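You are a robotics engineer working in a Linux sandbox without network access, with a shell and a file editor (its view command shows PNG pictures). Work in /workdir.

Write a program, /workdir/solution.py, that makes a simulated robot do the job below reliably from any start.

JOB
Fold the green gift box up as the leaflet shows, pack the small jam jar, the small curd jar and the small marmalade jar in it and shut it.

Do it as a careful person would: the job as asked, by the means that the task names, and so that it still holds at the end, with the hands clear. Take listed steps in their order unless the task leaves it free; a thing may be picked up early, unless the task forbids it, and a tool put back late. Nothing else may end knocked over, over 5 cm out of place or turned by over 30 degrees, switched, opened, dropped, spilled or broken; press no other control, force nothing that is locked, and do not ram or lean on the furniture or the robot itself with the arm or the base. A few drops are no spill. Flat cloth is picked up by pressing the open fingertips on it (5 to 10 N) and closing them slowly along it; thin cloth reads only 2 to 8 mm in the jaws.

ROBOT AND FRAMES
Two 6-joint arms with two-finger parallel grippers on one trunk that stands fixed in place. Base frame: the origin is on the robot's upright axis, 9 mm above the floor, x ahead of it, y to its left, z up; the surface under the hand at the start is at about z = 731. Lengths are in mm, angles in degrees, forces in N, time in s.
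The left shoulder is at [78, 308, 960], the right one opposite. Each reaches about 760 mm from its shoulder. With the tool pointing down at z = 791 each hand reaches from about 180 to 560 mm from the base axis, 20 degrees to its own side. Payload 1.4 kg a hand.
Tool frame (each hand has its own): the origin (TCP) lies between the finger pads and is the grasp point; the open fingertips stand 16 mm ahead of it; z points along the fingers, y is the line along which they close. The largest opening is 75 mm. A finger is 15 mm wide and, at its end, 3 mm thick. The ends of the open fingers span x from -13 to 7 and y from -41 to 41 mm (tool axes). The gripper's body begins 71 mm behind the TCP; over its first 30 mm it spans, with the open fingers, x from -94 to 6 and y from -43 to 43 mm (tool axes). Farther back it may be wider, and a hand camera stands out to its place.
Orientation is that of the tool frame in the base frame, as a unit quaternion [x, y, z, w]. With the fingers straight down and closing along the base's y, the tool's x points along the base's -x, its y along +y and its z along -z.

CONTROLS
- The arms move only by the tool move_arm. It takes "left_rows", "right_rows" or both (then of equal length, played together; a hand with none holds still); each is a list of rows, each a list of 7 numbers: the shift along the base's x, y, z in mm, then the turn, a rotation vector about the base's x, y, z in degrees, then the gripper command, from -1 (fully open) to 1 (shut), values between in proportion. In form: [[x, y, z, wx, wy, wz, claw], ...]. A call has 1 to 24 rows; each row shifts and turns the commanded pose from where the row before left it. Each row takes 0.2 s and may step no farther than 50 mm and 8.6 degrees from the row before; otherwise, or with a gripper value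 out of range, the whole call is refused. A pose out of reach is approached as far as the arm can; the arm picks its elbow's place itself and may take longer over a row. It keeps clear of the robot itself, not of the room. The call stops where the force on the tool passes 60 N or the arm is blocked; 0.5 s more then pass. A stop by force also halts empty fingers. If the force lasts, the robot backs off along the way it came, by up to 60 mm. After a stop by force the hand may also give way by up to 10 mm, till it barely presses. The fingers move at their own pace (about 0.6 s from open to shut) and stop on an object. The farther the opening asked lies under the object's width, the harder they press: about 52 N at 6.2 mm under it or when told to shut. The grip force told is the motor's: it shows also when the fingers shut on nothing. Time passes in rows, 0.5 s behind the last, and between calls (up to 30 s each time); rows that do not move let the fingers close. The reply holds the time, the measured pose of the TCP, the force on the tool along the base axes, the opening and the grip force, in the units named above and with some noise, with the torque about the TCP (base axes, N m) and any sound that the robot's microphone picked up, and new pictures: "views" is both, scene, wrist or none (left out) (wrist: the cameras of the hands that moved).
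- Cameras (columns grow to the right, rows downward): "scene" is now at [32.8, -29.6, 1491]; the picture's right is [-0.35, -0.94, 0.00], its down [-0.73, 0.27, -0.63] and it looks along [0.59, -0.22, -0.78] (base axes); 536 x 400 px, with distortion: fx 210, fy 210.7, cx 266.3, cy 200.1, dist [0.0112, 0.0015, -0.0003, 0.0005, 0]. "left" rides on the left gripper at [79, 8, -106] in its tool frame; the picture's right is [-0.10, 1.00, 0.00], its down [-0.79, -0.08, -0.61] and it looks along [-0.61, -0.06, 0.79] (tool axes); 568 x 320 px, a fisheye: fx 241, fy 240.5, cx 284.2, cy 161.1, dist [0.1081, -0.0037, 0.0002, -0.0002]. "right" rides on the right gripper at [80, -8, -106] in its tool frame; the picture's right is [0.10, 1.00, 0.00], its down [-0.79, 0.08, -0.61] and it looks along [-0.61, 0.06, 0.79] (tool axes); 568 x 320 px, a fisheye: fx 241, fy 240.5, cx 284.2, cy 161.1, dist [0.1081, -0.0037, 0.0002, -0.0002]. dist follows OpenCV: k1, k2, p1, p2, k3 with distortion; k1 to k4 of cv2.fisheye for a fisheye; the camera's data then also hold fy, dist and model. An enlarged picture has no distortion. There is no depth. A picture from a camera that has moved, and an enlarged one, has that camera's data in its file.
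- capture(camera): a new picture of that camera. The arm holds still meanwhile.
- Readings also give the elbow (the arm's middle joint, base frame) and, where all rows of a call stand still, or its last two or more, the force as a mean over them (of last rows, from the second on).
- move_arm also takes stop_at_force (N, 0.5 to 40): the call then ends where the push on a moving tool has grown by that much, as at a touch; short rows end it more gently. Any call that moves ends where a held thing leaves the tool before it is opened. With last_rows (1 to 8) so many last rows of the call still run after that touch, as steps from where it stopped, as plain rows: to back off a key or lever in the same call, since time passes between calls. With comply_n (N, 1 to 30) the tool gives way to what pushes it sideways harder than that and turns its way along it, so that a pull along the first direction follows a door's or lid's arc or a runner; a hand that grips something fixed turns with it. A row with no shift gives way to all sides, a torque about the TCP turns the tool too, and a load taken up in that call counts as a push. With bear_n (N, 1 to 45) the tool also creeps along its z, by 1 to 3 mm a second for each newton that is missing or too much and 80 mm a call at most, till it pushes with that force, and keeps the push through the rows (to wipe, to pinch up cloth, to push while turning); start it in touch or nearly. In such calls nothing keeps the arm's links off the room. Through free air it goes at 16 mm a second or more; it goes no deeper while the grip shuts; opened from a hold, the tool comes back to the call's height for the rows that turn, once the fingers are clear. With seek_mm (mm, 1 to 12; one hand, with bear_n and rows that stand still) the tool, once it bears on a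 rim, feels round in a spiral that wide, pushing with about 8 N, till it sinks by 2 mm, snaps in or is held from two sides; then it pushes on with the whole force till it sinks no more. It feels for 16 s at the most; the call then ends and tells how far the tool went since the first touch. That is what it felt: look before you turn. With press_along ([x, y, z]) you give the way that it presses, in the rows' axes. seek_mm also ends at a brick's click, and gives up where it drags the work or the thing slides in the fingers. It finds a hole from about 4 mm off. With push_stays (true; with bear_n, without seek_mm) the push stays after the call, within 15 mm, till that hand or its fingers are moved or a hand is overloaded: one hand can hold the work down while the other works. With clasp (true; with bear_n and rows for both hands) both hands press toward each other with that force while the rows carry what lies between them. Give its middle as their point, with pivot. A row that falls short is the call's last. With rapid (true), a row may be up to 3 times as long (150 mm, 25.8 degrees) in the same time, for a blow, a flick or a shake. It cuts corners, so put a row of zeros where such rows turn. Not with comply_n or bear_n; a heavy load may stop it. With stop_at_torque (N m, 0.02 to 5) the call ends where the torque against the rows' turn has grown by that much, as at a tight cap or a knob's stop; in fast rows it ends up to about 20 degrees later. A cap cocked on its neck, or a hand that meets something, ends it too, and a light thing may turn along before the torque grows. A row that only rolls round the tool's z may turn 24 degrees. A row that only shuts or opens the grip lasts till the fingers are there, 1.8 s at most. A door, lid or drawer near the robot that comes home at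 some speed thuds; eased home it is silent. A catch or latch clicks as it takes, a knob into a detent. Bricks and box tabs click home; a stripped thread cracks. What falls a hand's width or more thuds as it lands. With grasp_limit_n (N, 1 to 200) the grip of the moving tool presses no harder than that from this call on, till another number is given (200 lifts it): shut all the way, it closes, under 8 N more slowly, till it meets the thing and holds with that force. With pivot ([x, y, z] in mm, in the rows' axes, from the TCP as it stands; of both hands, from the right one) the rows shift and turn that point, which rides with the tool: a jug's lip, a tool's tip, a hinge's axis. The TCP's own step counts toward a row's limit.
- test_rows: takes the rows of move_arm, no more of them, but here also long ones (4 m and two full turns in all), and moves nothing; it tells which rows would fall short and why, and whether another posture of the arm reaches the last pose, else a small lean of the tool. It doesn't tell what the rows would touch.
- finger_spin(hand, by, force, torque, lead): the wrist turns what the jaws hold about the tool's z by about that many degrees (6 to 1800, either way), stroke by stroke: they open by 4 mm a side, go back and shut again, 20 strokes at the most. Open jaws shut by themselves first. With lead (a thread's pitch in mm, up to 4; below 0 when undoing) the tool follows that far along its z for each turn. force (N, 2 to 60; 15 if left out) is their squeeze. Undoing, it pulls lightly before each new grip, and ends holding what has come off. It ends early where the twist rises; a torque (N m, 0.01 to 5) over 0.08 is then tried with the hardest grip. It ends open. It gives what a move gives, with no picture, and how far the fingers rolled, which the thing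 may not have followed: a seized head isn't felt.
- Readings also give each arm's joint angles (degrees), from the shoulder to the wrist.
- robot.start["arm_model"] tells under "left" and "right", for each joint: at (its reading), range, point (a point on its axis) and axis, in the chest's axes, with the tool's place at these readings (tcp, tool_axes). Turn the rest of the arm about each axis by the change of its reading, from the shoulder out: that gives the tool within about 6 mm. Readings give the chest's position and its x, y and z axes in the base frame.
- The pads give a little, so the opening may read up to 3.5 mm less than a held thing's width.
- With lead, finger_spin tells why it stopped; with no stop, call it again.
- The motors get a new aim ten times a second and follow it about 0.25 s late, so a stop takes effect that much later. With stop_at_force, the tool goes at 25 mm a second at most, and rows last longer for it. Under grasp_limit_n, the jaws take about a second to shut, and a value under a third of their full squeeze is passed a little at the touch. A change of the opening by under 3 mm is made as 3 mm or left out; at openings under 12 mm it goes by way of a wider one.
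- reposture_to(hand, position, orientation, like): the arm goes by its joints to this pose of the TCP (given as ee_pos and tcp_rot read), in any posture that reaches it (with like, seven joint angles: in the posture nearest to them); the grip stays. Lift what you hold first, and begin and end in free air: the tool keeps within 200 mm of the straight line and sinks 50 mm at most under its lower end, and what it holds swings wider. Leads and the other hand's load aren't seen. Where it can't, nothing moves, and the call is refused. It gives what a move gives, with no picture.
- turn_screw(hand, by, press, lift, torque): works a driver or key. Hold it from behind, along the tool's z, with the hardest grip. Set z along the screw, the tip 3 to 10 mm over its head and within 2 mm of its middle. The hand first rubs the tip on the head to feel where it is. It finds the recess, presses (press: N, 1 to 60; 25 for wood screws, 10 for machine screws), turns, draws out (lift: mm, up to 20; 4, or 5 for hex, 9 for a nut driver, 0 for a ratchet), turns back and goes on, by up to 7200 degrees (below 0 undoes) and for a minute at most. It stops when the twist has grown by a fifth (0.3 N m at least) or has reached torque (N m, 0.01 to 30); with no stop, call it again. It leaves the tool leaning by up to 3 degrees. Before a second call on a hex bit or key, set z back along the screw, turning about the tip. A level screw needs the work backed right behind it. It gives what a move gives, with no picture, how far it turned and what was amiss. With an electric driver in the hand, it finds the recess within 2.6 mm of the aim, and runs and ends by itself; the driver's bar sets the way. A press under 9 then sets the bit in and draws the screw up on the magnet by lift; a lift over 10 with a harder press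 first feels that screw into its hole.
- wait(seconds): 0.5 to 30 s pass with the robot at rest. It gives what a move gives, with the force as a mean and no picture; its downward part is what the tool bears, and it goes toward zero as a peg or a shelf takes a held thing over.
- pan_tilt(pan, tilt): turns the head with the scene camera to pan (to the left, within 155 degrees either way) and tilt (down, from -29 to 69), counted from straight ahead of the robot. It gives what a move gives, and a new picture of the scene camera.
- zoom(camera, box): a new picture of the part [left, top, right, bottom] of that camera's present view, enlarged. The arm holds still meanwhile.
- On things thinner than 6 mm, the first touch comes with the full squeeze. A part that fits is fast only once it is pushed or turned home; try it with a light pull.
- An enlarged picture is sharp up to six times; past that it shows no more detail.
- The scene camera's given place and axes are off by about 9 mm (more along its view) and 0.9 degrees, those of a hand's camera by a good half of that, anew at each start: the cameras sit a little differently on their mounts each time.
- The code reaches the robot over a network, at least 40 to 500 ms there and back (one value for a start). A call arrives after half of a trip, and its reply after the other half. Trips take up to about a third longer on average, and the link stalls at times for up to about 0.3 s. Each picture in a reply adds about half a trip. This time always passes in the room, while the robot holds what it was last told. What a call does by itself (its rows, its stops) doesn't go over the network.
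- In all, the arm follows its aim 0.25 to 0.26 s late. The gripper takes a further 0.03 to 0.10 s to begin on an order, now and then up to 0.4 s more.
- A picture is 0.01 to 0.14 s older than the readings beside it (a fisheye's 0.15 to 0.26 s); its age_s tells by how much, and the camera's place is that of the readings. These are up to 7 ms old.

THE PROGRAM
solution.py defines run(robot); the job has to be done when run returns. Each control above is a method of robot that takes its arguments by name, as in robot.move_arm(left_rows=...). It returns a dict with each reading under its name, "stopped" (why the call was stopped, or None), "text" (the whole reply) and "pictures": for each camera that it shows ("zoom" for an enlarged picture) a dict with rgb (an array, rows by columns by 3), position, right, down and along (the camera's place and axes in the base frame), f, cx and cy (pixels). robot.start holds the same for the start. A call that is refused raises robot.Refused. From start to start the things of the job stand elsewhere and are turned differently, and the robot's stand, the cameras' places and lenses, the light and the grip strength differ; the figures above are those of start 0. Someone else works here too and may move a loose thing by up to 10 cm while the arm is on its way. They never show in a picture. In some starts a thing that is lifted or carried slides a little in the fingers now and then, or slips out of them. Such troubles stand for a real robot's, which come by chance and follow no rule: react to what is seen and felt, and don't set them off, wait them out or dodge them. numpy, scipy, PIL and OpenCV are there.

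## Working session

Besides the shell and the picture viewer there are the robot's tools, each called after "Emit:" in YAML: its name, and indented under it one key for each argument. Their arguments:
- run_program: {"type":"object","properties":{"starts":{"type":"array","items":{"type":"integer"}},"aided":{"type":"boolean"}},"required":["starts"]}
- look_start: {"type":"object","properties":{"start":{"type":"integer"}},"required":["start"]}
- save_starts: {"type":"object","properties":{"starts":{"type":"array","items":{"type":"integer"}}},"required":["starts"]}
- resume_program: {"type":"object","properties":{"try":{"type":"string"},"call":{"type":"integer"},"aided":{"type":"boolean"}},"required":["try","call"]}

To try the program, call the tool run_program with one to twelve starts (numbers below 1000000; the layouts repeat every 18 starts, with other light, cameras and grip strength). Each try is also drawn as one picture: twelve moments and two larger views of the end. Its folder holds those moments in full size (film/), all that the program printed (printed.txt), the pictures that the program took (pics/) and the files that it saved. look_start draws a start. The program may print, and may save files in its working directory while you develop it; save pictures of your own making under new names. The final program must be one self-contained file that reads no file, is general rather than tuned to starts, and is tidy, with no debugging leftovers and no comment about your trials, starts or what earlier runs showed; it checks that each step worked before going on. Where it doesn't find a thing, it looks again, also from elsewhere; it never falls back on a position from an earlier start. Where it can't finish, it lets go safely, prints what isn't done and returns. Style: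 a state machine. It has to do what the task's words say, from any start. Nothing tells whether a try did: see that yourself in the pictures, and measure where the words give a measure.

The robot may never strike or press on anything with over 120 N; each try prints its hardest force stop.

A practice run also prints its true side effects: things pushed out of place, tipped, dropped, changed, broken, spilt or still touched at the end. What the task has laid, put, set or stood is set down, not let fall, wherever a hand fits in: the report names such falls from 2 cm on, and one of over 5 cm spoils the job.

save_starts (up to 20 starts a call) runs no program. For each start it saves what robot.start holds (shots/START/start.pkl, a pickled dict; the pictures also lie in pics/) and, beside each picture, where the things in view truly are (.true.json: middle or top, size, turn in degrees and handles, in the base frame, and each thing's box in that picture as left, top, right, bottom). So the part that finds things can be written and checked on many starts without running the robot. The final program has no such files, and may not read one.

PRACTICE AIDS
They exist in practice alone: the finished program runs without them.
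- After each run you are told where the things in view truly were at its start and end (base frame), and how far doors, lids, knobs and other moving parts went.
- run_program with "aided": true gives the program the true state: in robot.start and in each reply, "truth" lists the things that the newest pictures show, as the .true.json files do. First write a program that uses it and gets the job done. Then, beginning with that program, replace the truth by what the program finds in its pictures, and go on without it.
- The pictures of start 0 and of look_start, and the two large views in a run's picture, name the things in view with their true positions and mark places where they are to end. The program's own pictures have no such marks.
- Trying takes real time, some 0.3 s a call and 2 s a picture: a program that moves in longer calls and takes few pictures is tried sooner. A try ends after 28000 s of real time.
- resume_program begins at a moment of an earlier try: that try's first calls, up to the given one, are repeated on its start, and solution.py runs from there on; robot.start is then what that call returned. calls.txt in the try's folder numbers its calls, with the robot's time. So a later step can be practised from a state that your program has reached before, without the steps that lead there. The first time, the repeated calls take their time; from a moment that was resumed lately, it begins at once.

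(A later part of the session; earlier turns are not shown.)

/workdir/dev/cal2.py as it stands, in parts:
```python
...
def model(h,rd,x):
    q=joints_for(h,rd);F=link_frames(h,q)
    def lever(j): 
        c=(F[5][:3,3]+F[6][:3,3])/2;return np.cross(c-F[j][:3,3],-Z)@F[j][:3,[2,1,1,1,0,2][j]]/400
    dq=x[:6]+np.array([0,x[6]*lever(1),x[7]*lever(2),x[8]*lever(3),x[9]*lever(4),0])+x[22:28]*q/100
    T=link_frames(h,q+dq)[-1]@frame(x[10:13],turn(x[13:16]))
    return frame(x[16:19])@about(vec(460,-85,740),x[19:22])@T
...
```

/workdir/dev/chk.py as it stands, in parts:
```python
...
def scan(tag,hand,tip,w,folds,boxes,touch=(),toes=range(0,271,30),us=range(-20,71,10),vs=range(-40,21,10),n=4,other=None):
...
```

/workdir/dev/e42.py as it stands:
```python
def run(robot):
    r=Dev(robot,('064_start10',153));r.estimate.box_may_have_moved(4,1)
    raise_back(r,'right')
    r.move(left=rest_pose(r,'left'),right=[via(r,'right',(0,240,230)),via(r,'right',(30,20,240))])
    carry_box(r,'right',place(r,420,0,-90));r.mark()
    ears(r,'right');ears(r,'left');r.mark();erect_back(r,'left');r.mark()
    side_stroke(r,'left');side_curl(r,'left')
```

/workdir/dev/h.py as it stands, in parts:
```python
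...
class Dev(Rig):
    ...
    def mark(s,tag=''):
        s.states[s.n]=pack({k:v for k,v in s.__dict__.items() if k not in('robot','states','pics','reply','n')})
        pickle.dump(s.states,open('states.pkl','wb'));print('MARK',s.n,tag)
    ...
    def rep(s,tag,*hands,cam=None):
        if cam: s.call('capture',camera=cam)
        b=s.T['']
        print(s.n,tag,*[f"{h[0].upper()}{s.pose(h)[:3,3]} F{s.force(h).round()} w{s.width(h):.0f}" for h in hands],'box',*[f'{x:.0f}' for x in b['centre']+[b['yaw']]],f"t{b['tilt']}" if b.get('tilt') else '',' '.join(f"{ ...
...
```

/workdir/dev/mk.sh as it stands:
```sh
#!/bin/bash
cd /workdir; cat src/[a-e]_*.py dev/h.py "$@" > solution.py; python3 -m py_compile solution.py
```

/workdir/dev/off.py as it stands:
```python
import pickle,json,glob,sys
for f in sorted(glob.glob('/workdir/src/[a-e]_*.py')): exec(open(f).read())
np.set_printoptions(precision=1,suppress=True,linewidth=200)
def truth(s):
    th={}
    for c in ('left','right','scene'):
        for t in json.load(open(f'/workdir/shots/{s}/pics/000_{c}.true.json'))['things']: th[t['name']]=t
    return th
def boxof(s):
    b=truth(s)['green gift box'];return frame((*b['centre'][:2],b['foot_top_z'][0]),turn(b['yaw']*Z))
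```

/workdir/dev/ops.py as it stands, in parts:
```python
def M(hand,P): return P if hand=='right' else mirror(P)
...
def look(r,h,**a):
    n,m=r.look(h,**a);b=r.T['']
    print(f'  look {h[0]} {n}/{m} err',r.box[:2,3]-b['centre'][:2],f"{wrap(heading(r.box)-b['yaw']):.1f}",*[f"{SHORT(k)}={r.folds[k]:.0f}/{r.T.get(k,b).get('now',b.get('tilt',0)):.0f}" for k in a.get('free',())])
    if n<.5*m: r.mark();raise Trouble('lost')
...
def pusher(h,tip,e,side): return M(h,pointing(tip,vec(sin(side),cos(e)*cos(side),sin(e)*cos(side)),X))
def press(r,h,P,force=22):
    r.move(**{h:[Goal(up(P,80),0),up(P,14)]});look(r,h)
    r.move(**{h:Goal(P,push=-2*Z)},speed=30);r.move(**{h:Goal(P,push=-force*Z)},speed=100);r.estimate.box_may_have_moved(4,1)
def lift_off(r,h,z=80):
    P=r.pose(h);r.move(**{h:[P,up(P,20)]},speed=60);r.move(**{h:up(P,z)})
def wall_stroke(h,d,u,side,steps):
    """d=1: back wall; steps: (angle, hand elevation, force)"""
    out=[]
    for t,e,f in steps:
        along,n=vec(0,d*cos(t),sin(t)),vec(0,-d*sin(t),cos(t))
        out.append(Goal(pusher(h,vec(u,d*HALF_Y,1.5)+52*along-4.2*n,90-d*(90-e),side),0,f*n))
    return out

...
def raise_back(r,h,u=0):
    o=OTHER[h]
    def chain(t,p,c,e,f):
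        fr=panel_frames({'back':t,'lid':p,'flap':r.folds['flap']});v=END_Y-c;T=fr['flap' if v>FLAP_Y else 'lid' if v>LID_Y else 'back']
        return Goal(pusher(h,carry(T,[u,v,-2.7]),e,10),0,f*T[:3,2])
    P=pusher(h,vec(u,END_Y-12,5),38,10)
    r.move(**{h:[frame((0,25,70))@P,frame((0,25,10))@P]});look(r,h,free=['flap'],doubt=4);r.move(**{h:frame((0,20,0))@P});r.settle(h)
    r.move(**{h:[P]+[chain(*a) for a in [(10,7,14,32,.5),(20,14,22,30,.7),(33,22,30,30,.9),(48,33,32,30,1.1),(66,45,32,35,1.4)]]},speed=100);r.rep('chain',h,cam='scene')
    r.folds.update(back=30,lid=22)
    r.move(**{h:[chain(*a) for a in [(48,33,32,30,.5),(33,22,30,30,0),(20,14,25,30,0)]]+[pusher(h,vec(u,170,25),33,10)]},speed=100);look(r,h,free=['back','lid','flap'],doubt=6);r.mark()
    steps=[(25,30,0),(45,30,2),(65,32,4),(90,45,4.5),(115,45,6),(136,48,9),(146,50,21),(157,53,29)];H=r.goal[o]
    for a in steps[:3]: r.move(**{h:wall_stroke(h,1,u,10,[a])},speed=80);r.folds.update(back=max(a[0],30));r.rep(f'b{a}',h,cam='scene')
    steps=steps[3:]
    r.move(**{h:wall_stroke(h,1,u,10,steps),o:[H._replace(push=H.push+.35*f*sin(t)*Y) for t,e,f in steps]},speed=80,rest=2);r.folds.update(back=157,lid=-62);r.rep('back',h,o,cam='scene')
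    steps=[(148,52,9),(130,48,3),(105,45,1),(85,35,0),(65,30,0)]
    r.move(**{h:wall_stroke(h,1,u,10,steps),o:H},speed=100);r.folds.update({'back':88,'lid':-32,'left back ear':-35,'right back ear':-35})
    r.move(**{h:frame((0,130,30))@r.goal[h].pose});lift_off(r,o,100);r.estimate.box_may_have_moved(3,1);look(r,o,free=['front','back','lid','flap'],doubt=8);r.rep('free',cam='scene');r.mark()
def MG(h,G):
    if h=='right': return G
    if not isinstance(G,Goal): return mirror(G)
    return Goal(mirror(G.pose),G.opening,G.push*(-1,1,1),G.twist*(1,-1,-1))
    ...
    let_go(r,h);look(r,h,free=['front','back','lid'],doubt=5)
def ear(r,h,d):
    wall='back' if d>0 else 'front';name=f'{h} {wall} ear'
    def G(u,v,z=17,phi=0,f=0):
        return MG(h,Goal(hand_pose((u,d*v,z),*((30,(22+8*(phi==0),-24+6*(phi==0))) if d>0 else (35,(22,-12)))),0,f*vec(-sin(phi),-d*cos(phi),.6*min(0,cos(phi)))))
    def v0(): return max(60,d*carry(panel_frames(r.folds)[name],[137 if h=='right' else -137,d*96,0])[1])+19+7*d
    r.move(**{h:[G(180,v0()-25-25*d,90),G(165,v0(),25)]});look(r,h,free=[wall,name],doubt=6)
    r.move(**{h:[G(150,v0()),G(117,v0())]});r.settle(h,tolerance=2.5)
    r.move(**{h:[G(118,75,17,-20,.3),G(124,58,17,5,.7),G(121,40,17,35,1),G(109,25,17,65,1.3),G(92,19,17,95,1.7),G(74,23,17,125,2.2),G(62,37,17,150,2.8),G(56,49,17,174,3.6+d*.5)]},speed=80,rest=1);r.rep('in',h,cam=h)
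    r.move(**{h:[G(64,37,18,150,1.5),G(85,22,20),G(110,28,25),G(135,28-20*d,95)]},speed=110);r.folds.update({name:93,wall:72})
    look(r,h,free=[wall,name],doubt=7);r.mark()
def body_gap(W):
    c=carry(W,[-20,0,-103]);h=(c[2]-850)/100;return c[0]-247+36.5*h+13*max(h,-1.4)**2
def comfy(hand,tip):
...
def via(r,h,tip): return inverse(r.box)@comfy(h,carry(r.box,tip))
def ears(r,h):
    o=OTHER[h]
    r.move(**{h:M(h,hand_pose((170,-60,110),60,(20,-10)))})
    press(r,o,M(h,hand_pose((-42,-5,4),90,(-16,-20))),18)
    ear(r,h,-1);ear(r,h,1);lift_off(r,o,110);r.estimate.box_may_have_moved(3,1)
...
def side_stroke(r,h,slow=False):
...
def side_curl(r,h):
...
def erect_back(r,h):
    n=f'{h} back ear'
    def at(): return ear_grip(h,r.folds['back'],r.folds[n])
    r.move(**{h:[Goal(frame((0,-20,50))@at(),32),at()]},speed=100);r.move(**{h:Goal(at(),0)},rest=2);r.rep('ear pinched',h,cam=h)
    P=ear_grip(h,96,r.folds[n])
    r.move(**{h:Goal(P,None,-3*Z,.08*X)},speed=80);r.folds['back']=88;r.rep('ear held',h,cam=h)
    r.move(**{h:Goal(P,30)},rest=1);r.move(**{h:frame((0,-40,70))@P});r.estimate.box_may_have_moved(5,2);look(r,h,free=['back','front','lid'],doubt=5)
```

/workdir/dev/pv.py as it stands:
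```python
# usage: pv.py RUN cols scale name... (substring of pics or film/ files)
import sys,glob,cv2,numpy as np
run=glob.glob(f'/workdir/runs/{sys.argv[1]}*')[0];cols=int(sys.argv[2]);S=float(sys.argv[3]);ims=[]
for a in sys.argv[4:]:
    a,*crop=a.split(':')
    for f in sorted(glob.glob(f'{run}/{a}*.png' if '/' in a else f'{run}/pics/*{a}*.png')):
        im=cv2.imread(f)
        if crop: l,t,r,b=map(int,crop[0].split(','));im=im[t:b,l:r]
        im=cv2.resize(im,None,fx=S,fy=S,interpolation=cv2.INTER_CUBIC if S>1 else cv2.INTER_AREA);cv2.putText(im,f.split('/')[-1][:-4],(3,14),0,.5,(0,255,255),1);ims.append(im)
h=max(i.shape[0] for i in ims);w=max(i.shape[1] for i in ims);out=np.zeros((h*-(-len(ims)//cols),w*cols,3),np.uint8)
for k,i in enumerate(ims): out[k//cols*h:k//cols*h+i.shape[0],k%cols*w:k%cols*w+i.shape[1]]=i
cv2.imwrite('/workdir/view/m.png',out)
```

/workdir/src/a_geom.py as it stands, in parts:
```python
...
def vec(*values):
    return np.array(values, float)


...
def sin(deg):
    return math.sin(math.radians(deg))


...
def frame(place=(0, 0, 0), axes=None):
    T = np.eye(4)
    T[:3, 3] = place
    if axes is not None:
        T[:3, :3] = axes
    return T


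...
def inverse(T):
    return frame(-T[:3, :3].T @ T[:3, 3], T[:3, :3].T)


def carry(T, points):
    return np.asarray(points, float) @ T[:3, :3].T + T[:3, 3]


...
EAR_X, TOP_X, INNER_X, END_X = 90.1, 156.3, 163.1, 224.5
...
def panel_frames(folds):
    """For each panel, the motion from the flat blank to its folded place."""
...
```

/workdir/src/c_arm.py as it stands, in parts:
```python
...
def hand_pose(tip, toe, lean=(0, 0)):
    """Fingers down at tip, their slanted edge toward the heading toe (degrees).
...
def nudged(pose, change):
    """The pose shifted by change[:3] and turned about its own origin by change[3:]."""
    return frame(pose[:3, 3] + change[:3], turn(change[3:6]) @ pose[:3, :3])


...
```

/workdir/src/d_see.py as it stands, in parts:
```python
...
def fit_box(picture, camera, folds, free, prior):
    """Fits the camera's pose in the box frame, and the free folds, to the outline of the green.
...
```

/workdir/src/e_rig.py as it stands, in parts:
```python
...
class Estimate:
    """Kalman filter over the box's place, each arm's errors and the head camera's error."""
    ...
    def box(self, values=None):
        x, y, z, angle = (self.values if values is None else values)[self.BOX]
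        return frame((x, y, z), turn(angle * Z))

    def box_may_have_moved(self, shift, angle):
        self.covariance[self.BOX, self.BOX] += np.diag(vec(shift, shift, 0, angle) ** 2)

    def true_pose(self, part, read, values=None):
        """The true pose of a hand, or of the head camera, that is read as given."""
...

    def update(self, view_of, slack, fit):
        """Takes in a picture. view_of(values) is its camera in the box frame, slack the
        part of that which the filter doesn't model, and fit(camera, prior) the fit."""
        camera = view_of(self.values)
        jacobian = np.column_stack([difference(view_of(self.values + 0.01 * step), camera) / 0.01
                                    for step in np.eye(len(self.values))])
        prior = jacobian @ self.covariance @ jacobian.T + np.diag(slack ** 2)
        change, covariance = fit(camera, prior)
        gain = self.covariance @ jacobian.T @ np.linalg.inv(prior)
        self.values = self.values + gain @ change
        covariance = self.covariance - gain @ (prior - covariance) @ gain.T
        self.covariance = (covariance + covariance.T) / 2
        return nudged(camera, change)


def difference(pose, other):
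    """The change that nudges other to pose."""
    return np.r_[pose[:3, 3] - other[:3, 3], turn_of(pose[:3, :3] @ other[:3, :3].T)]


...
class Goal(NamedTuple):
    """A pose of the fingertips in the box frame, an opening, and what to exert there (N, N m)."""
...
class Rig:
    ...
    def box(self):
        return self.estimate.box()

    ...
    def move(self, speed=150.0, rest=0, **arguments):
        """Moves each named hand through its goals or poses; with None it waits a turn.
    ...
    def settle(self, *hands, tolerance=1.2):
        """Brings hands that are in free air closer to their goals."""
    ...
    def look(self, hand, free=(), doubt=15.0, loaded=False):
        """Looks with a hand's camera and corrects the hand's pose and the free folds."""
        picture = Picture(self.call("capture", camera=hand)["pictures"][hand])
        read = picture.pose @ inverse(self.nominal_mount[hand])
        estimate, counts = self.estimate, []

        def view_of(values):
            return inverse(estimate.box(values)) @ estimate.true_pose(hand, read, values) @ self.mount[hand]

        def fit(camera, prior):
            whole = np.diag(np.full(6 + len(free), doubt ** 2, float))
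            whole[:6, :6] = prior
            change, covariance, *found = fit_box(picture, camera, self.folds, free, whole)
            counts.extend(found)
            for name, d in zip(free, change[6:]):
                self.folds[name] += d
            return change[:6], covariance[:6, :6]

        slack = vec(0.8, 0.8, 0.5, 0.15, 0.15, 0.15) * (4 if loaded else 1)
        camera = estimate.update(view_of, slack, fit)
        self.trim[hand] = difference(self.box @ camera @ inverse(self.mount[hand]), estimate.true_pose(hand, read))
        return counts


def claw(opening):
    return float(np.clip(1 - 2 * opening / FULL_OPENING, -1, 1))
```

```bash
cd /workdir && ls runs/065_start10/film runs/065_start10/pics | tr '\n' ' '; tail -42 runs/065_start10/calls.txt | cut -c1-150 | head -24; python3 dev/pv.py 065 2 2 _scene:170,40,470,300
```

```text
runs/065_start10/film: 00_183s.png 01_194s.png 02_205s.png 03_216s.png 04_230s.png 05_239s.png 06_250s.png 07_251s.png 08_255s.png 09_269s.png 10_286s.png 11_301s.png  runs/065_start10/pics: 188_left.json 188_left.png 190_right.json 190_right.png 197_scene.json 197_scene.png 199_right.json 199_right.png 201_scene.json 201_scene.png 203_scene.json 203_scene.png 205_scene.json 205_scene.png 207_scene.json 207_scene.png 212_left.json 212_left.png 213_scene.json 213_scene.png 216_right.json 216_right.png 219_right.json 219_right.png 225_right.json 225_right.png 228_left.json 228_left.png 150 221.1 s capture
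151 223.0 s move_arm
152 225.0 s move_arm
153 225.3 s capture
154 227.4 s move_arm
155 227.7 s capture
156 230.5 s move_arm
157 231.5 s move_arm
158 232.5 s move_arm
159 233.4 s move_arm
160 238.2 s move_arm
161 238.5 s capture
162 242.9 s move_arm
163 243.2 s capture
164 247.7 s move_arm
165 248.0 s capture
166 249.3 s move_arm
167 249.6 s capture
168 250.9 s move_arm
169 251.2 s capture
170 255.1 s move_arm
171 255.4 s capture
172 258.8 s move_arm
173 260.6 s move_arm
```

View /workdir/view/m.png

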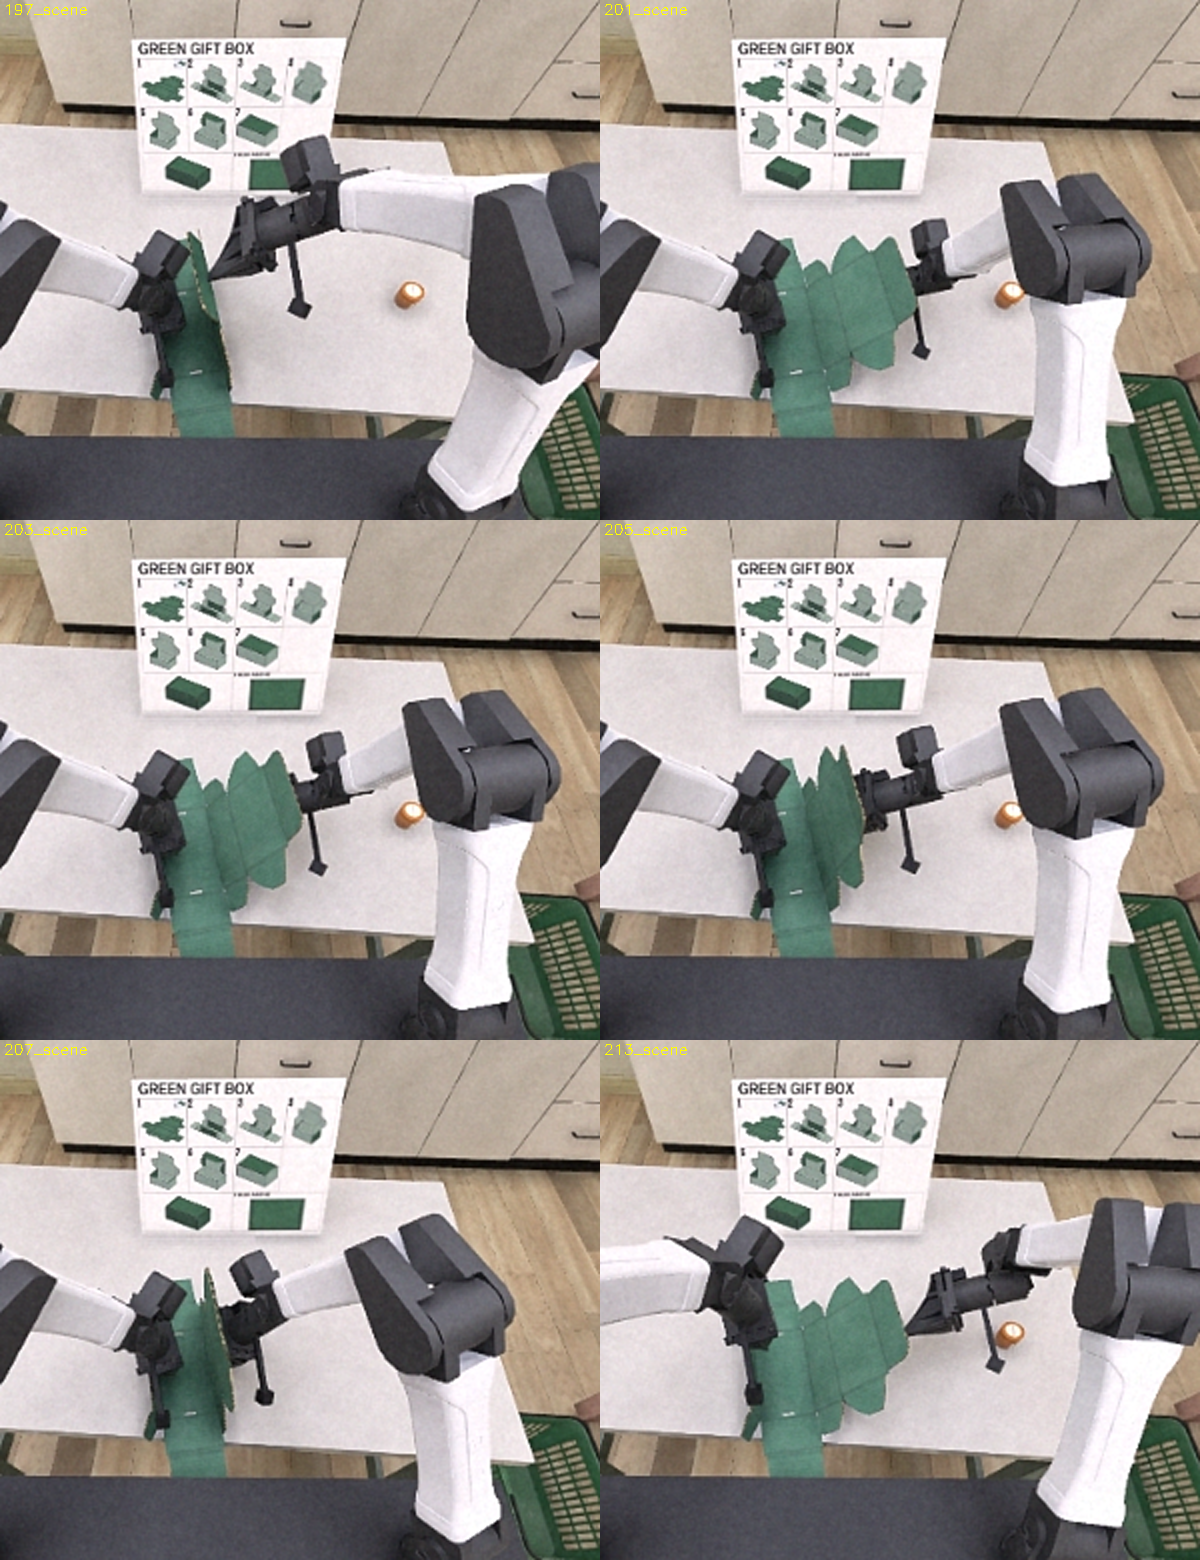

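```bash
cd /workdir && cat > dev/e43.py <<'E'
def run(robot):
    r=Dev(robot,('065_start10',163));h,o,u='right','left',0;H=r.goal[o]
    r.move(**{h:wall_stroke(h,1,u,10,[(25,30,0),(45,30,1),(65,32,2)])},speed=80)
    for t,e,f in [(78,32,3),(90,32,4),(102,33,5),(115,36,7),(126,41,8),(136,46,10),(146,50,21),(157,53,29)]:
        r.move(**{h:wall_stroke(h,1,u,10,[(t,e,f)]),o:H._replace(push=H.push+.35*f*sin(t)*Y)},speed=80);r.rep(f'b{t}',h,o,cam='scene')
    r.folds.update(back=157,lid=-62)
    steps=[(148,52,9),(130,48,3),(105,40,1),(85,35,0),(65,30,0)]
    r.move(**{h:wall_stroke(h,1,u,10,steps),o:H},speed=100);r.folds.update({'back':88,'lid':-32,'left back ear':-35,'right back ear':-35})
    r.move(**{h:frame((0,130,30))@r.goal[h].pose});lift_off(r,o,100);r.estimate.box_may_have_moved(3,1);r.rep('free',cam='scene');look(r,o,free=['front','back','lid','flap'],doubt=8);r.mark()
E
dev/mk.sh dev/ops.py dev/e43.py && python3 dev/dry.py | grep -E "jm|gap|aims|Err"
```

```text
(no output)
```

Emit:
resume_program:
  try: "065_start10"
  call: 163
  aided: true

```text
start 10: the program ran to its end; ended at 269 s after 23 calls; force stops 0; side effects: none; picture: runs/066_start10/film.png
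truly, at the start (base frame, mm): green gift box middle [378.0, 13.0, 750.0], turned -66.0 degrees; small jam jar middle [547.0, 221.0, 768.0], turned -179.0 degrees; green gift box inside top [381.0, 14.0, 751.0], turned -66.0 degrees; small curd jar middle [448.0, 307.0, 768.0], turned 30.0 degrees; small marmalade jar middle [609.0, -188.0, 768.0], turned 60.0 degrees; green gift box right front ear middle [350.0, -124.0, 750.0], turned to -0.0 degrees (shut 90.0, open 0.0); green gift box front wall middle [302.0, -22.0, 750.0], turned to 0.0 degrees (shut 90.0, open 0.0); green gift box right outer wall middle [429.0, -101.0, 750.0], turned to -0.0 degrees (shut 90.0, open 0.0); green gift box right wall top middle [444.0, -133.0, 750.0], turned to -0.0 degrees (shut 90.0, open 0.0); green gift box right inner wall middle [458.0, -164.0, 750.0], turned to -0.0 degrees (shut 90.0, open 0.0); green gift box right back ear middle [498.0, -56.0, 750.0], turned to 0.0 degrees (shut 90.0, open 0.0); green gift box left front ear middle [257.0, 81.0, 750.0], turned to -0.0 degrees (shut 90.0, open 0.0); green gift box back wall middle [454.0, 47.0, 750.0], turned to -0.0 degrees (shut 90.0, open 0.0); green gift box left outer wall middle [326.0, 126.0, 750.0], turned to -0.0 degrees (shut 90.0, open 0.0); green gift box left wall top middle [312.0, 158.0, 750.0], turned to -0.0 degrees (shut 90.0, open 0.0); green gift box left back ear middle [406.0, 149.0, 750.0], turned to 0.0 degrees (shut 90.0, open 0.0)
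truly, at the end (base frame, mm): green gift box middle [387.0, 29.0, 750.0], turned -171.0 degrees; small jam jar middle [500.0, 449.0, 768.0], turned -150.0 degrees; green gift box inside top [388.0, 25.0, 751.0], turned -171.0 degrees; small curd jar middle [418.0, 444.0, 768.0], turned 31.0 degrees; small marmalade jar middle [460.0, -416.0, 768.0], turned -8.0 degrees; green gift box front wall middle [378.0, 87.0, 780.0], turned to 78.0 degrees (shut 90.0, open 0.0); green gift box tuck flap middle [413.0, -128.0, 906.0], turned to 16.9 degrees (shut 90.0, open 0.0); green gift box lid middle [406.0, -88.0, 840.0], turned to -0.7 degrees (shut 90.0, open 0.0); green gift box back wall middle [398.0, -40.0, 775.0], turned to 53.4 degrees (shut 90.0, open 0.0); green gift box right front ear middle [269.0, 81.0, 776.0], turned to -33.7 degrees (shut 90.0, open 0.0); green gift box right lid wing middle [302.0, -105.0, 840.0], turned to 0.1 degrees (shut 90.0, open 0.0); green gift box left front ear middle [484.0, 115.0, 777.0], turned to -31.2 degrees (shut 90.0, open 0.0); green gift box left lid wing middle [510.0, -72.0, 840.0], turned to 0.1 degrees (shut 90.0, open 0.0); green gift box right outer wall middle [264.0, 9.0, 750.0], turned to 0.1 degrees (shut 90.0, open 0.0); green gift box right back ear middle [287.0, -57.0, 774.0], turned to 0.1 degrees (shut 90.0, open 0.0); green gift box left outer wall middle [510.0, 49.0, 750.0], turned to 0.0 degrees (shut 90.0, open 0.0)
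truly, parts that move: green gift box right front ear turns from 90 (shut) to 0 (open) degrees: -0 at the start, -34.8 to -0 on the way, -33.7 at the end; green gift box front wall turns from 90 (shut) to 0 (open) degrees: 0 at the start, 0 to 78.5 on the way, 78 at the end; green gift box right outer wall turns from 90 (shut) to 0 (open) degrees: -0 at the start, -0 to 0.2 on the way, 0.1 at the end; green gift box right wall top turns from 90 (shut) to 0 (open) degrees: -0 at the start, -0 to -0 on the way, 0 at the end; green gift box right inner wall turns from 90 (shut) to 0 (open) degrees: -0 at the start, -0 to -0 on the way, -0 at the end; green gift box right back ear turns from 90 (shut) to 0 (open) degrees: 0 at the start, 0 to 0.1 on the way, 0.1 at the end; green gift box left front ear turns from 90 (shut) to 0 (open) degrees: -0 at the start, -33.1 to -0 on the way, -31.2 at the end; green gift box back wall turns from 90 (shut) to 0 (open) degrees: -0 at the start, -0 to 107.7 on the way, 53.4 at the end
166 b78 R[ 4.3 61.4 54.8] F[2. 0. 1.] w0 L[  1.2 -33.2   0.7] F[  0.   2. -23.] w0 box 390 19 750 -170  front=78 back=76 lid=2 rfe=-34 flap=19
168 b90 R[ 5.3 50.1 56.6] F[ 1. -1.  0.] w0 L[  1.  -31.8   1.3] F[  0.   3. -23.] w0 box 390 19 750 -170  front=78 back=88 lid=2 rfe=-34 flap=19
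170 b102 R[ 5.8 40.3 55.2] F[ 1. -2. -1.] w0 L[  0.7 -32.2   1.3] F[  0.   3. -23.] w0 box 390 20 750 -170  front=78 back=98 lid=-2 rfe=-34 flap=19
172 b115 R[ 3.1 35.2 45.8] F[ 1. -5. -2.] w0 L[  1.2 -30.7   1.9] F[  0.   3. -23.] w0 box 389 20 750 -170  back=104 front=78 lid=-10 rfe=-34 flap=14
174 b126 R[ 0.6 34.5 37.4] F[ 1. -8. -4.] w0 L[  1.1 -31.    1.8] F[  0.   3. -23.] w0 box 389 20 750 -170  back=108 front=78 lid=-13 rfe=-34 flap=11
176 b136 R[-0.  34.  26.3] F[ 1. -9. -5.] w0 L[  0.8 -34.5   2.2] F[  0.   4. -24.] w0 box 388 26 750 -170  back=103 front=78 lid=-8 rfe=-34 flap=12
178 b146 R[ 8.4 37.8  0.9] F[  2. -12. -11.] w0 L[  1.3 -34.6   2.4] F[  0.   6. -24.] w0 box 388 27 750 -170  back=83 front=78 rfe=-34 flap=17
180 b157 R[ 8.9 38.7 -0.7] F[  1. -15. -26.] w0 L[  1.  -34.6   2.3] F[  0.   6. -24.] w0 box 388 27 750 -170  back=86 front=78 rfe=-34 flap=17
185 free box 387 29 750 -171  front=78 flap=17 back=53 rfe=-34
  look l 161/264 err [-1.8 -3. ] 0.4 front=78/78 back=69/53 lid=-23/-1 flap=23/17
MARK 186
```

```bash
cd /workdir && python3 - <<'E'
s=open('dev/ops.py').read()
s=s.replace("def wall_stroke(h,d,u,side,steps):","def wall_stroke(h,d,u,side,steps,radius=52,bias=0):").replace("+52*along-4.2*n,90-d*(90-e),side),0,f*n))","+radius*along-4.2*n,90-d*(90-e),side),0,f*n+min(f,12)*bias*along))")
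a=s.index("    r.move(**{h:[chain(*a) for a in [(48,33");b=s.index("    r.move(**{h:frame((0,130,30))")
s=s[:a]+'''    r.move(**{h:[chain(*a) for a in [(48,25,32,30,.5),(33,15,30,30,0),(20,8,25,30,0)]]+[pusher(h,vec(u,170,25),33,10)]},speed=120)
    r.move(**{h:wall_stroke(h,1,u,10,[(25,30,0),(45,30,1),(65,32,2)],58)},speed=80);H=r.goal[o]
    for steps in ([(78,32,3),(90,32,4),(100,33,8),(112,36,11)],[(124,41,11),(136,46,12)],[(146,50,21),(157,53,29)]):
        r.move(**{h:wall_stroke(h,1,u,10,steps,59,.15),o:[H._replace(push=H.push+.4*f*sin(t)*Y) for t,e,f in steps]},speed=70,rest=1);r.rep('back',h,o,cam='scene')
    r.folds.update(back=157,lid=-62)
    steps=[(148,52,9),(130,46,3),(105,38,1),(85,33,0),(65,30,0)]
    r.move(**{h:wall_stroke(h,1,u,10,steps,58),o:H},speed=100);r.folds.update({'back':88,'lid':-32,'left back ear':-35,'right back ear':-35})
'''+s[b:]
s=s.replace("(33,22,30,30,.9),(48,33,32,30,1.1),(66,45,32,35,1.4)]]},speed=100)","(35,18,30,30,.9),(55,15,32,30,1.1),(80,12,32,35,1.4)]]},speed=100)").replace("r.folds.update(back=30,lid=22)","r.folds.update(back=38,lid=2)")
open('dev/ops.py','w').write(s)
E
dev/mk.sh dev/ops.py dev/e42.py && python3 dev/dry.py | grep -E "jm|gap|aims|Err|calls"
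```

```text
  ~~ aims 163 43 [ 55.9 -83.7 -54.2] [19.4 -3.3 34.7]
  ~~ aims 165 42 [ 53.2 -75.  -52.2] [ 63.1  15.8 -48. ]
calls to 279
```

Emit:
resume_program:
  try: "064_start10"
  call: 153
  aided: true

```text
start 10: the program crashed; ended at 316 s after 45 calls; force stops 0; side effects: preserves box is still touched; picture: runs/067_start10/film.png
truly, at the start (base frame, mm): green gift box middle [378.0, 13.0, 750.0], turned -66.0 degrees; small jam jar middle [547.0, 221.0, 768.0], turned -179.0 degrees; green gift box inside top [381.0, 14.0, 751.0], turned -66.0 degrees; small curd jar middle [448.0, 307.0, 768.0], turned 30.0 degrees; small marmalade jar middle [609.0, -188.0, 768.0], turned 60.0 degrees; green gift box right front ear middle [350.0, -124.0, 750.0], turned to -0.0 degrees (shut 90.0, open 0.0); green gift box front wall middle [302.0, -22.0, 750.0], turned to 0.0 degrees (shut 90.0, open 0.0); green gift box right outer wall middle [429.0, -101.0, 750.0], turned to -0.0 degrees (shut 90.0, open 0.0); green gift box right wall top middle [444.0, -133.0, 750.0], turned to -0.0 degrees (shut 90.0, open 0.0); green gift box right inner wall middle [458.0, -164.0, 750.0], turned to -0.0 degrees (shut 90.0, open 0.0); green gift box right back ear middle [498.0, -56.0, 750.0], turned to 0.0 degrees (shut 90.0, open 0.0); green gift box left front ear middle [257.0, 81.0, 750.0], turned to -0.0 degrees (shut 90.0, open 0.0); green gift box back wall middle [454.0, 47.0, 750.0], turned to -0.0 degrees (shut 90.0, open 0.0); green gift box left outer wall middle [326.0, 126.0, 750.0], turned to -0.0 degrees (shut 90.0, open 0.0); green gift box left wall top middle [312.0, 158.0, 750.0], turned to -0.0 degrees (shut 90.0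, open 0.0); green gift box left back ear middle [406.0, 149.0, 750.0], turned to 0.0 degrees (shut 90.0, open 0.0)
truly, at the end (base frame, mm): green gift box middle [405.0, 9.0, 750.0], turned -95.0 degrees; small jam jar middle [500.0, 449.0, 768.0], turned -150.0 degrees; green gift box inside top [408.0, 8.0, 751.0], turned -95.0 degrees; small marmalade jar middle [460.0, -416.0, 768.0], turned -8.0 degrees; green gift box front wall middle [347.0, 14.0, 780.0], turned to 78.6 degrees (shut 90.0, open 0.0); green gift box left outer wall middle [415.0, 133.0, 750.0], turned to 0.1 degrees (shut 90.0, open 0.0); green gift box left front ear middle [345.0, 123.0, 777.0], turned to -33.5 degrees (shut 90.0, open 0.0); green gift box back wall middle [462.0, 3.0, 781.0], turned to 78.4 degrees (shut 90.0, open 0.0); green gift box right front ear middle [361.0, -79.0, 784.0], turned to 86.6 degrees (shut 90.0, open 0.0); green gift box left back ear middle [483.0, 111.0, 777.0], turned to -32.6 degrees (shut 90.0, open 0.0); green gift box left wall top middle [419.0, 168.0, 750.0], turned to 0.1 degrees (shut 90.0, open 0.0); green gift box right outer wall middle [394.0, -116.0, 750.0], turned to 0.2 degrees (shut 90.0, open 0.0); green gift box right wall top middle [390.0, -151.0, 750.0], turned to 0.0 degrees (shut 90.0, open 0.0); green gift box right inner wall middle [387.0, -185.0, 750.0], turned to -0.0 degrees (shut 90.0, open 0.0); green gift box right back ear middle [464.0, -106.0, 777.0], turned to -31.5 degrees (shut 90.0, open 0.0); green gift box left inner wall middle [422.0, 202.0, 750.0], turned to 0.0 degrees (shut 90.0, open 0.0)
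truly, parts that move: green gift box right front ear turns from 90 (shut) to 0 (open) degrees: -0 at the start, -34.8 to 157.4 on the way, 86.6 at the end; green gift box front wall turns from 90 (shut) to 0 (open) degrees: 0 at the start, 0 to 92.3 on the way, 78.6 at the end; green gift box right outer wall turns from 90 (shut) to 0 (open) degrees: -0 at the start, -0.1 to 0.2 on the way, 0.2 at the end; green gift box right wall top turns from 90 (shut) to 0 (open) degrees: -0 at the start, -0 to -0 on the way, 0 at the end; green gift box right inner wall turns from 90 (shut) to 0 (open) degrees: -0 at the start, -0 to -0 on the way, -0 at the end; green gift box right back ear turns from 90 (shut) to 0 (open) degrees: 0 at the start, -73 to 0.1 on the way, -31.5 at the end; green gift box left front ear turns from 90 (shut) to 0 (open) degrees: -0 at the start, -33.5 to -0 on the way, -33.5 at the end; green gift box back wall turns from 90 (shut) to 0 (open) degrees: -0 at the start, -0 to 160.1 on the way, 78.4 at the end
  look r 199/258 err [ 1.  -6.6] 0.8 flap=25/21
160 chain R[  2.9  50.  187.3] F[ 1.  0. -1.] w0 box 390 19 750 -170  flap=28 front=78 lid=11 back=77 rfe=-35 lfe=-33
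164 back R[ 9.4 22.6 61.3] F[ 1. -5. -2.] w0 L[  0.1 -31.6   2.4] F[  0.   5. -24.] w0 box 390 20 750 -170  front=78 back=110 lid=-15 rfe=-34 flap=8 lfe=-32
166 back R[ 9.1  0.4 45.9] F[ 1. -4. -5.] w0 L[  0.2 -32.4   2.2] F[  0.   4. -24.] w0 box 390 20 750 -170  front=78 back=135 lid=-47 rfe=-34 flap=6 lfe=-32
168 back R[ 10.  -11.7  23.6] F[  1.  -8. -23.] w0 L[  0.1 -31.2   2.3] F[  0.   6. -24.] w0 box 390 20 750 -170  back=160 front=78 lid=-72 rbe=-73 rfe=-34 lbe=-73 flap=15 lfe=-32
  ! 169 None the left forearm leant on something, up to 7 N
  ! 170 None the left forearm leant on something, up to 7 N
  ! 171 None the left forearm leant on something, up to 6 N
  look l 189/251 err [ 1.1 -1.4] -0.2 front=78/78 back=81/81 lid=-34/-34 flap=21/20
174 free box 391 16 750 -170  front=78 flap=20 lid=-34 back=81 rfe=-33 lfe=-30 rbe=-36 lbe=-36
MARK 174 
  look r 215/261 err [ 1.  -1.4] -0.1 front=77/78
180 pinched R[ 30.9 -65.2  43.5] F[-1. -1. -4.] w3 box 391 30 751 -170  front=92 rfe=-33 back=79 rbe=-36 lfe=-30 lid=-35
  look r 229/267 err [ 3.7 -2.9] -0.1 front=86/86 back=78/78 lid=-34/-35
MARK 185 
  look l 271/383 err [ 1.8 -0.3] -0.2
  look r 204/256 err [-1.   0.3] 0.1 front=87/86 rfe=-33/-33
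196 in R[ 64.4 -48.8  18.1] F[-4. -3. -5.] w0 box 405 9 750 -95  rfe=157 front=78 lfe=-34 back=78 lbe=-33 rbe=-32
  look r 53/293 err [6.  0.2] 5.0 front=71/79 rfe=91/87
MARK 198 
Traceback (most recent call last):
  File "solution.py", line 1026, in run
    ears(r,'right');ears(r,'left');r.mark();erect_back(r,'left');r.mark()
    ~~~~^^^^^^^^^^^
  File "solution.py", line 973, in ears
    ear(r,h,-1);ear(r,h,1);lift_off(r,o,110);r.estimate.box_may_have_moved(3,1)
    ~~~^^^^^^^^
  File "solution.py", line 961, in ear
    look(r,h,free=[wall,name],doubt=7);r.mark()
    ~~~~^^^^^^^^^^^^^^^^^^^^^^^^^^^^^^
  File "solution.py", line 845, in look
    if n<.5*m: r.mark();raise Trouble('lost')
                        ^^^^^^^^^^^^^^^^^^^^^
<run_path>.Trouble: lost
```

```bash
cd /workdir && python3 - <<'E'
s=open('dev/ops.py').read()
a=s.index("def ear(r,h,d):");b=s.index("def body_gap")
s=s[:a]+'''def ear(r,h,d):
    wall='back' if d>0 else 'front';name=f'{h} {wall} ear'
    def G(phi,f=0,gap=5,reach=34,lift=0):
        T=panel_frames({wall:min(r.folds[wall],np.interp(phi,[60,130],[95,78])),f'right {wall} ear':phi})[f'right {wall} ear']
        lean=(np.interp(phi,[90,150],[22,12]),-12) if d<0 else (20,np.interp(phi,[0,60],[-14,-22]))
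        return MG(h,Goal(hand_pose(carry(T,[EAR_X+reach,d*76,-gap])+lift*Z,32,lean),0,f*T[:3,2]))
    a=r.folds[name];r.move(**{h:[G(a+25,0,0,85,70),G(a,0,5,75)]});look(r,h,free=[wall,name],doubt=6)
    a=r.folds[name];r.move(**{h:[G(a,0,18,65),G(a,0,18)]});r.settle(h,tolerance=2.5)
    r.move(**{h:[G(p,np.interp(p,[a,a+40,158],[0,1,3])) for p in np.linspace(a,158,8)]},speed=80,rest=1);r.rep('in',h,cam=h)
    r.move(**{h:[G(130,1.3),G(100),G(70,0,8),G(55,0,15,45,70)]},speed=110);r.folds.update({name:86,wall:78})
    look(r,h,free=[wall,name],doubt=7);r.mark()
'''+s[b:]
s=s.replace("hand_pose((-42,-5,4),90,(-16,-20))),18)","hand_pose((-42,-5,4),90,(-18,-20))),22)")
open('dev/ops.py','w').write(s)
s=open('src/e_rig.py').read()
a=s.index("    def update(self");b=s.index("def difference")
s=s[:a]+'''    def updated(self, view_of, slack, fit):
        """The estimate after a picture, that picture's camera in the box frame, and its fit.

        view_of(values) is the camera, slack the part of it that the filter doesn't model.
        """
        camera = view_of(self.values)
        jacobian = np.column_stack([difference(view_of(self.values + 0.01 * step), camera) / 0.01
                                    for step in np.eye(len(self.values))])
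        prior = jacobian @ self.covariance @ jacobian.T + np.diag(slack ** 2)
        found = fit(camera, prior)
        gain = self.covariance @ jacobian.T @ np.linalg.inv(prior)
        covariance = self.covariance - gain @ (prior - found.covariance[:6, :6]) @ gain.T
        after = Estimate()
        after.values, after.covariance = self.values + gain @ found.change[:6], (covariance + covariance.T) / 2
        return after, nudged(camera, found.change), found


'''+s[b:]
a=s.index("        estimate, counts = self.estimate, []");b=s.index("def claw")
s=s[:a]+'''        slack = vec(0.8, 0.8, 0.5, 0.15, 0.15, 0.15) * (4 if loaded else 1)

        def view_of(values):
            return inverse(self.estimate.box(values)) @ self.estimate.true_pose(hand, read, values) @ self.mount[hand]

        def fit(camera, prior):
            whole = np.diag(np.full(6 + len(free), doubt ** 2, float))
            whole[:6, :6] = prior
            return fit_box(picture, camera, self.folds, free, whole)

        results = [self.estimate.updated(view_of, slack, fit)]
        if results[0][2].share < 0.7:
            self.estimate.box_may_have_moved(10, 5)
            results.append(self.estimate.updated(view_of, slack, fit))
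        self.estimate, camera, found = max(results, key=lambda result: result[2].share)
        for name, change in zip(free, found.change[6:]):
            self.folds[name] += change
        self.trim[hand] = difference(self.box @ camera @ inverse(self.mount[hand]), self.estimate.true_pose(hand, read))
        return found.fitting, found.sought


'''+s[b:]
open('src/e_rig.py','w').write(s)
E
cat > dev/e44.py <<'E'
def run(robot):
    r=Dev(robot,('067_start10',185))
    ears(r,'right');ears(r,'left');r.mark();erect_back(r,'left');r.mark()
    side_stroke(r,'left');side_curl(r,'left')
E
dev/mk.sh dev/ops.py dev/e44.py && python3 dev/dry.py | head -22
```

```text
  ~~ press 186 [-42.  -5.  18.] l.jm -8, l.gap 12
  ~~ ear 192 [107. -89.  23.] r.f+:rfe 1, r.f-:rfe 3
  ~~ ear 193 [ 61. -38.  29.] r.f+:rfe 1, r.f-:front 0, r.f-:rfe 2
  ~~ ear 195 [129. -26.  98.] r.f-:front 0
MARK 197 
  ~~ ear 199 [107.  91.  18.] r.f+:rbe 0, r.f+:rw 0, r.f-:rbe 0, r.body:rw 0
  ~~ ear 200 [61. 38. 29.] r.f+:rbe 0, r.f+:rw 0, r.f-:rbe 0, r.body:rw 0
MARK 204 
  ~~ press 209 [42. -5.  4.] r.f-:rfe 5, r.body:rfe 5
  ~~ press 210 [42. -5.  4.] r.f-:rfe 5, r.body:rfe 5
  ~~ ear 213 [-106.  -92.   18.] l.f+:lfe 0, l.f-:lfe 0
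  ~~ ear 214 [-61. -38.  29.] l.f+:lfe 1, l.f-:lfe 0
MARK 218 
  ~~ ear 220 [-107.   91.   18.] l.f+:lbe 0, l.f-:lbe 0, l.f-:lw 0, l.body:lw 0
  ~~ ear 221 [-61.  38.  29.] l.f+:lbe 0, l.f-:lbe 0, l.f-:lw 0, l.body:lw 0
MARK 225 
  ~~ lift_off 225 [42. -5. 24.] r.f-:rfe 5, r.body:rfe 5
MARK 227 
  ~~ erect_back 230 [-92.  16.  33.] l.f+:lfe 2, l.f-:lfe 2
  ~~ erect_back 232 [-92.  16.  33.] l.f+:lfe 3, l.f-:lfe 4
MARK 235 
  ~~ pinch 239 [ 45. -63.  38.] r.f+:front 0, r.f-:front 0
```

```bash
cd /workdir && cat > /tmp/s.py <<'E'
exec(open('/workdir/dev/chk.py').read())
f={'front':86,'back':79,'lid':-35,'flap':20,'right back ear':-34,'right front ear':86}
B=[(405,0,740,-90),(440,0,740,-90)]
for tip in [(110,93,20),(118,85,22),(124,65,24)]:
    scan(str(tip),'right',tip,0,f,B,touch=('right back ear',),toes=range(0,121,30),us=range(10,71,10),vs=range(-40,11,10),n=5)
E
python3 /tmp/s.py
```

```text
(110, 93, 20) toe 60 lean 50,-30 table 26 jm 44 gap 212
(110, 93, 20) toe 90 lean 60,-10 table 25 jm 30 gap 244
(110, 93, 20) toe 60 lean 40,-40 right wing 23 jm 48 gap 196
(110, 93, 20) toe 60 lean 50,-20 right wing 21 jm 41 gap 228
(110, 93, 20) toe 90 lean 60,-20 right inner 20 jm 32 gap 229
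(118, 85, 22) toe 60 lean 40,-40 table 28 jm 47 gap 189
(118, 85, 22) toe 60 lean 50,-20 table 28 jm 41 gap 220
(118, 85, 22) toe 60 lean 50,-30 table 28 jm 44 gap 204
(118, 85, 22) toe 90 lean 60,-10 table 27 jm 29 gap 237
(118, 85, 22) toe 60 lean 40,-30 right wing 26 jm 54 gap 206
(124, 65, 24) toe 60 lean 30,-30 right outer 32 jm 53 gap 188
(124, 65, 24) toe 60 lean 40,-20 right outer 32 jm 51 gap 203
(124, 65, 24) toe 30 lean 30,-30 right outer 31 jm 41 gap 180
(124, 65, 24) toe 60 lean 30,-40 right outer 30 jm 43 gap 170
(124, 65, 24) toe 60 lean 40,-30 right outer 30 jm 52 gap 186
```

```bash
cd /workdir && python3 - <<'E'
s=open('dev/ops.py').read()
a=s.index("        lean=(np.interp(phi,[90,150]");b=s.index("    r.move(**{h:[G(130,1.3)")
s=s[:a]+'''        lean=(np.interp(phi,[90,150],[22,12]),-12) if d<0 else (np.interp(phi,[20,70],[34,20]),-22)
        return MG(h,Goal(hand_pose(carry(T,[EAR_X+reach,d*76,-gap])+lift*Z,32 if d<0 else np.interp(phi,[20,70],[60,32]),lean),0,f*T[:3,2]))
    def K(phi,du,dv,z=13):
        E=carry(panel_frames({wall:r.folds[wall],'right back ear':phi})['right back ear'],[137,72,0])
        return M(h,hand_pose((E[0]+du,E[1]+dv,z),88,(52,-15)))
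    a=r.folds[name];r.move(**{h:[G(a+25,0,0,85,70),G(a,0,5,75)] if d<0 else [K(a,45,-50,70),K(a,30,10,22)]});look(r,h,free=[wall,name],doubt=6)
    a=r.folds[name];r.move(**{h:[G(a,0,18,65),G(a,0,18)] if d<0 else [K(a,15,22,16),K(a,-18,22)]});r.settle(h,tolerance=2.5)
    first=[] if d<0 else [K(a,-18,10),K(max(a,0),-18,8,15)];a=a if d<0 else max(a,0)+25
    r.move(**{h:first+[G(p,np.interp(p,[-35,5,158],[0,1,3])) for p in np.linspace(a,158,8)]},speed=80,rest=1);r.rep('in',h,cam=h)
'''+s[b:]
s=s.replace("    press(r,o,M(h,hand_pose((-42,-5,4)","    r.move(**{o:via(r,o,(-110 if h=='right' else 110,-20,150))})\n    press(r,o,M(h,hand_pose((-42,-5,4)")
open('dev/ops.py','w').write(s)
E
dev/mk.sh dev/ops.py dev/e44.py && python3 dev/dry.py | head -16
```

```text
  ~~ ears 186 [-110.  -20.  150.] l.jm 2
  ~~ ear 193 [107. -89.  23.] r.f+:rfe 1, r.f-:rfe 3
  ~~ ear 194 [ 61. -38.  29.] r.f+:rfe 1, r.f-:front 0, r.f-:rfe 2
  ~~ ear 196 [129. -26.  98.] r.f-:front 0
MARK 198 
  ~~ ear 200 [110. 105.  13.] r.f+:rbe 3
  ~~ ear 201 [61. 38. 29.] r.f+:rbe 0, r.f-:rbe 0
MARK 205 
  ~~ press 211 [42. -5.  4.] r.f-:rfe 5, r.body:rfe 5
  ~~ press 212 [42. -5.  4.] r.f-:rfe 5, r.body:rfe 5
  ~~ ear 215 [-106.  -92.   18.] l.f+:lfe 0, l.f-:lfe 0
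  ~~ ear 216 [-61. -38.  29.] l.f+:lfe 1, l.f-:lfe 0
MARK 220 
  ~~ ear 222 [-110.  105.   13.] l.f-:lbe 2
  ~~ ear 223 [-61.  38.  29.] l.f+:lbe 0, l.f-:lbe 0
MARK 227 
```

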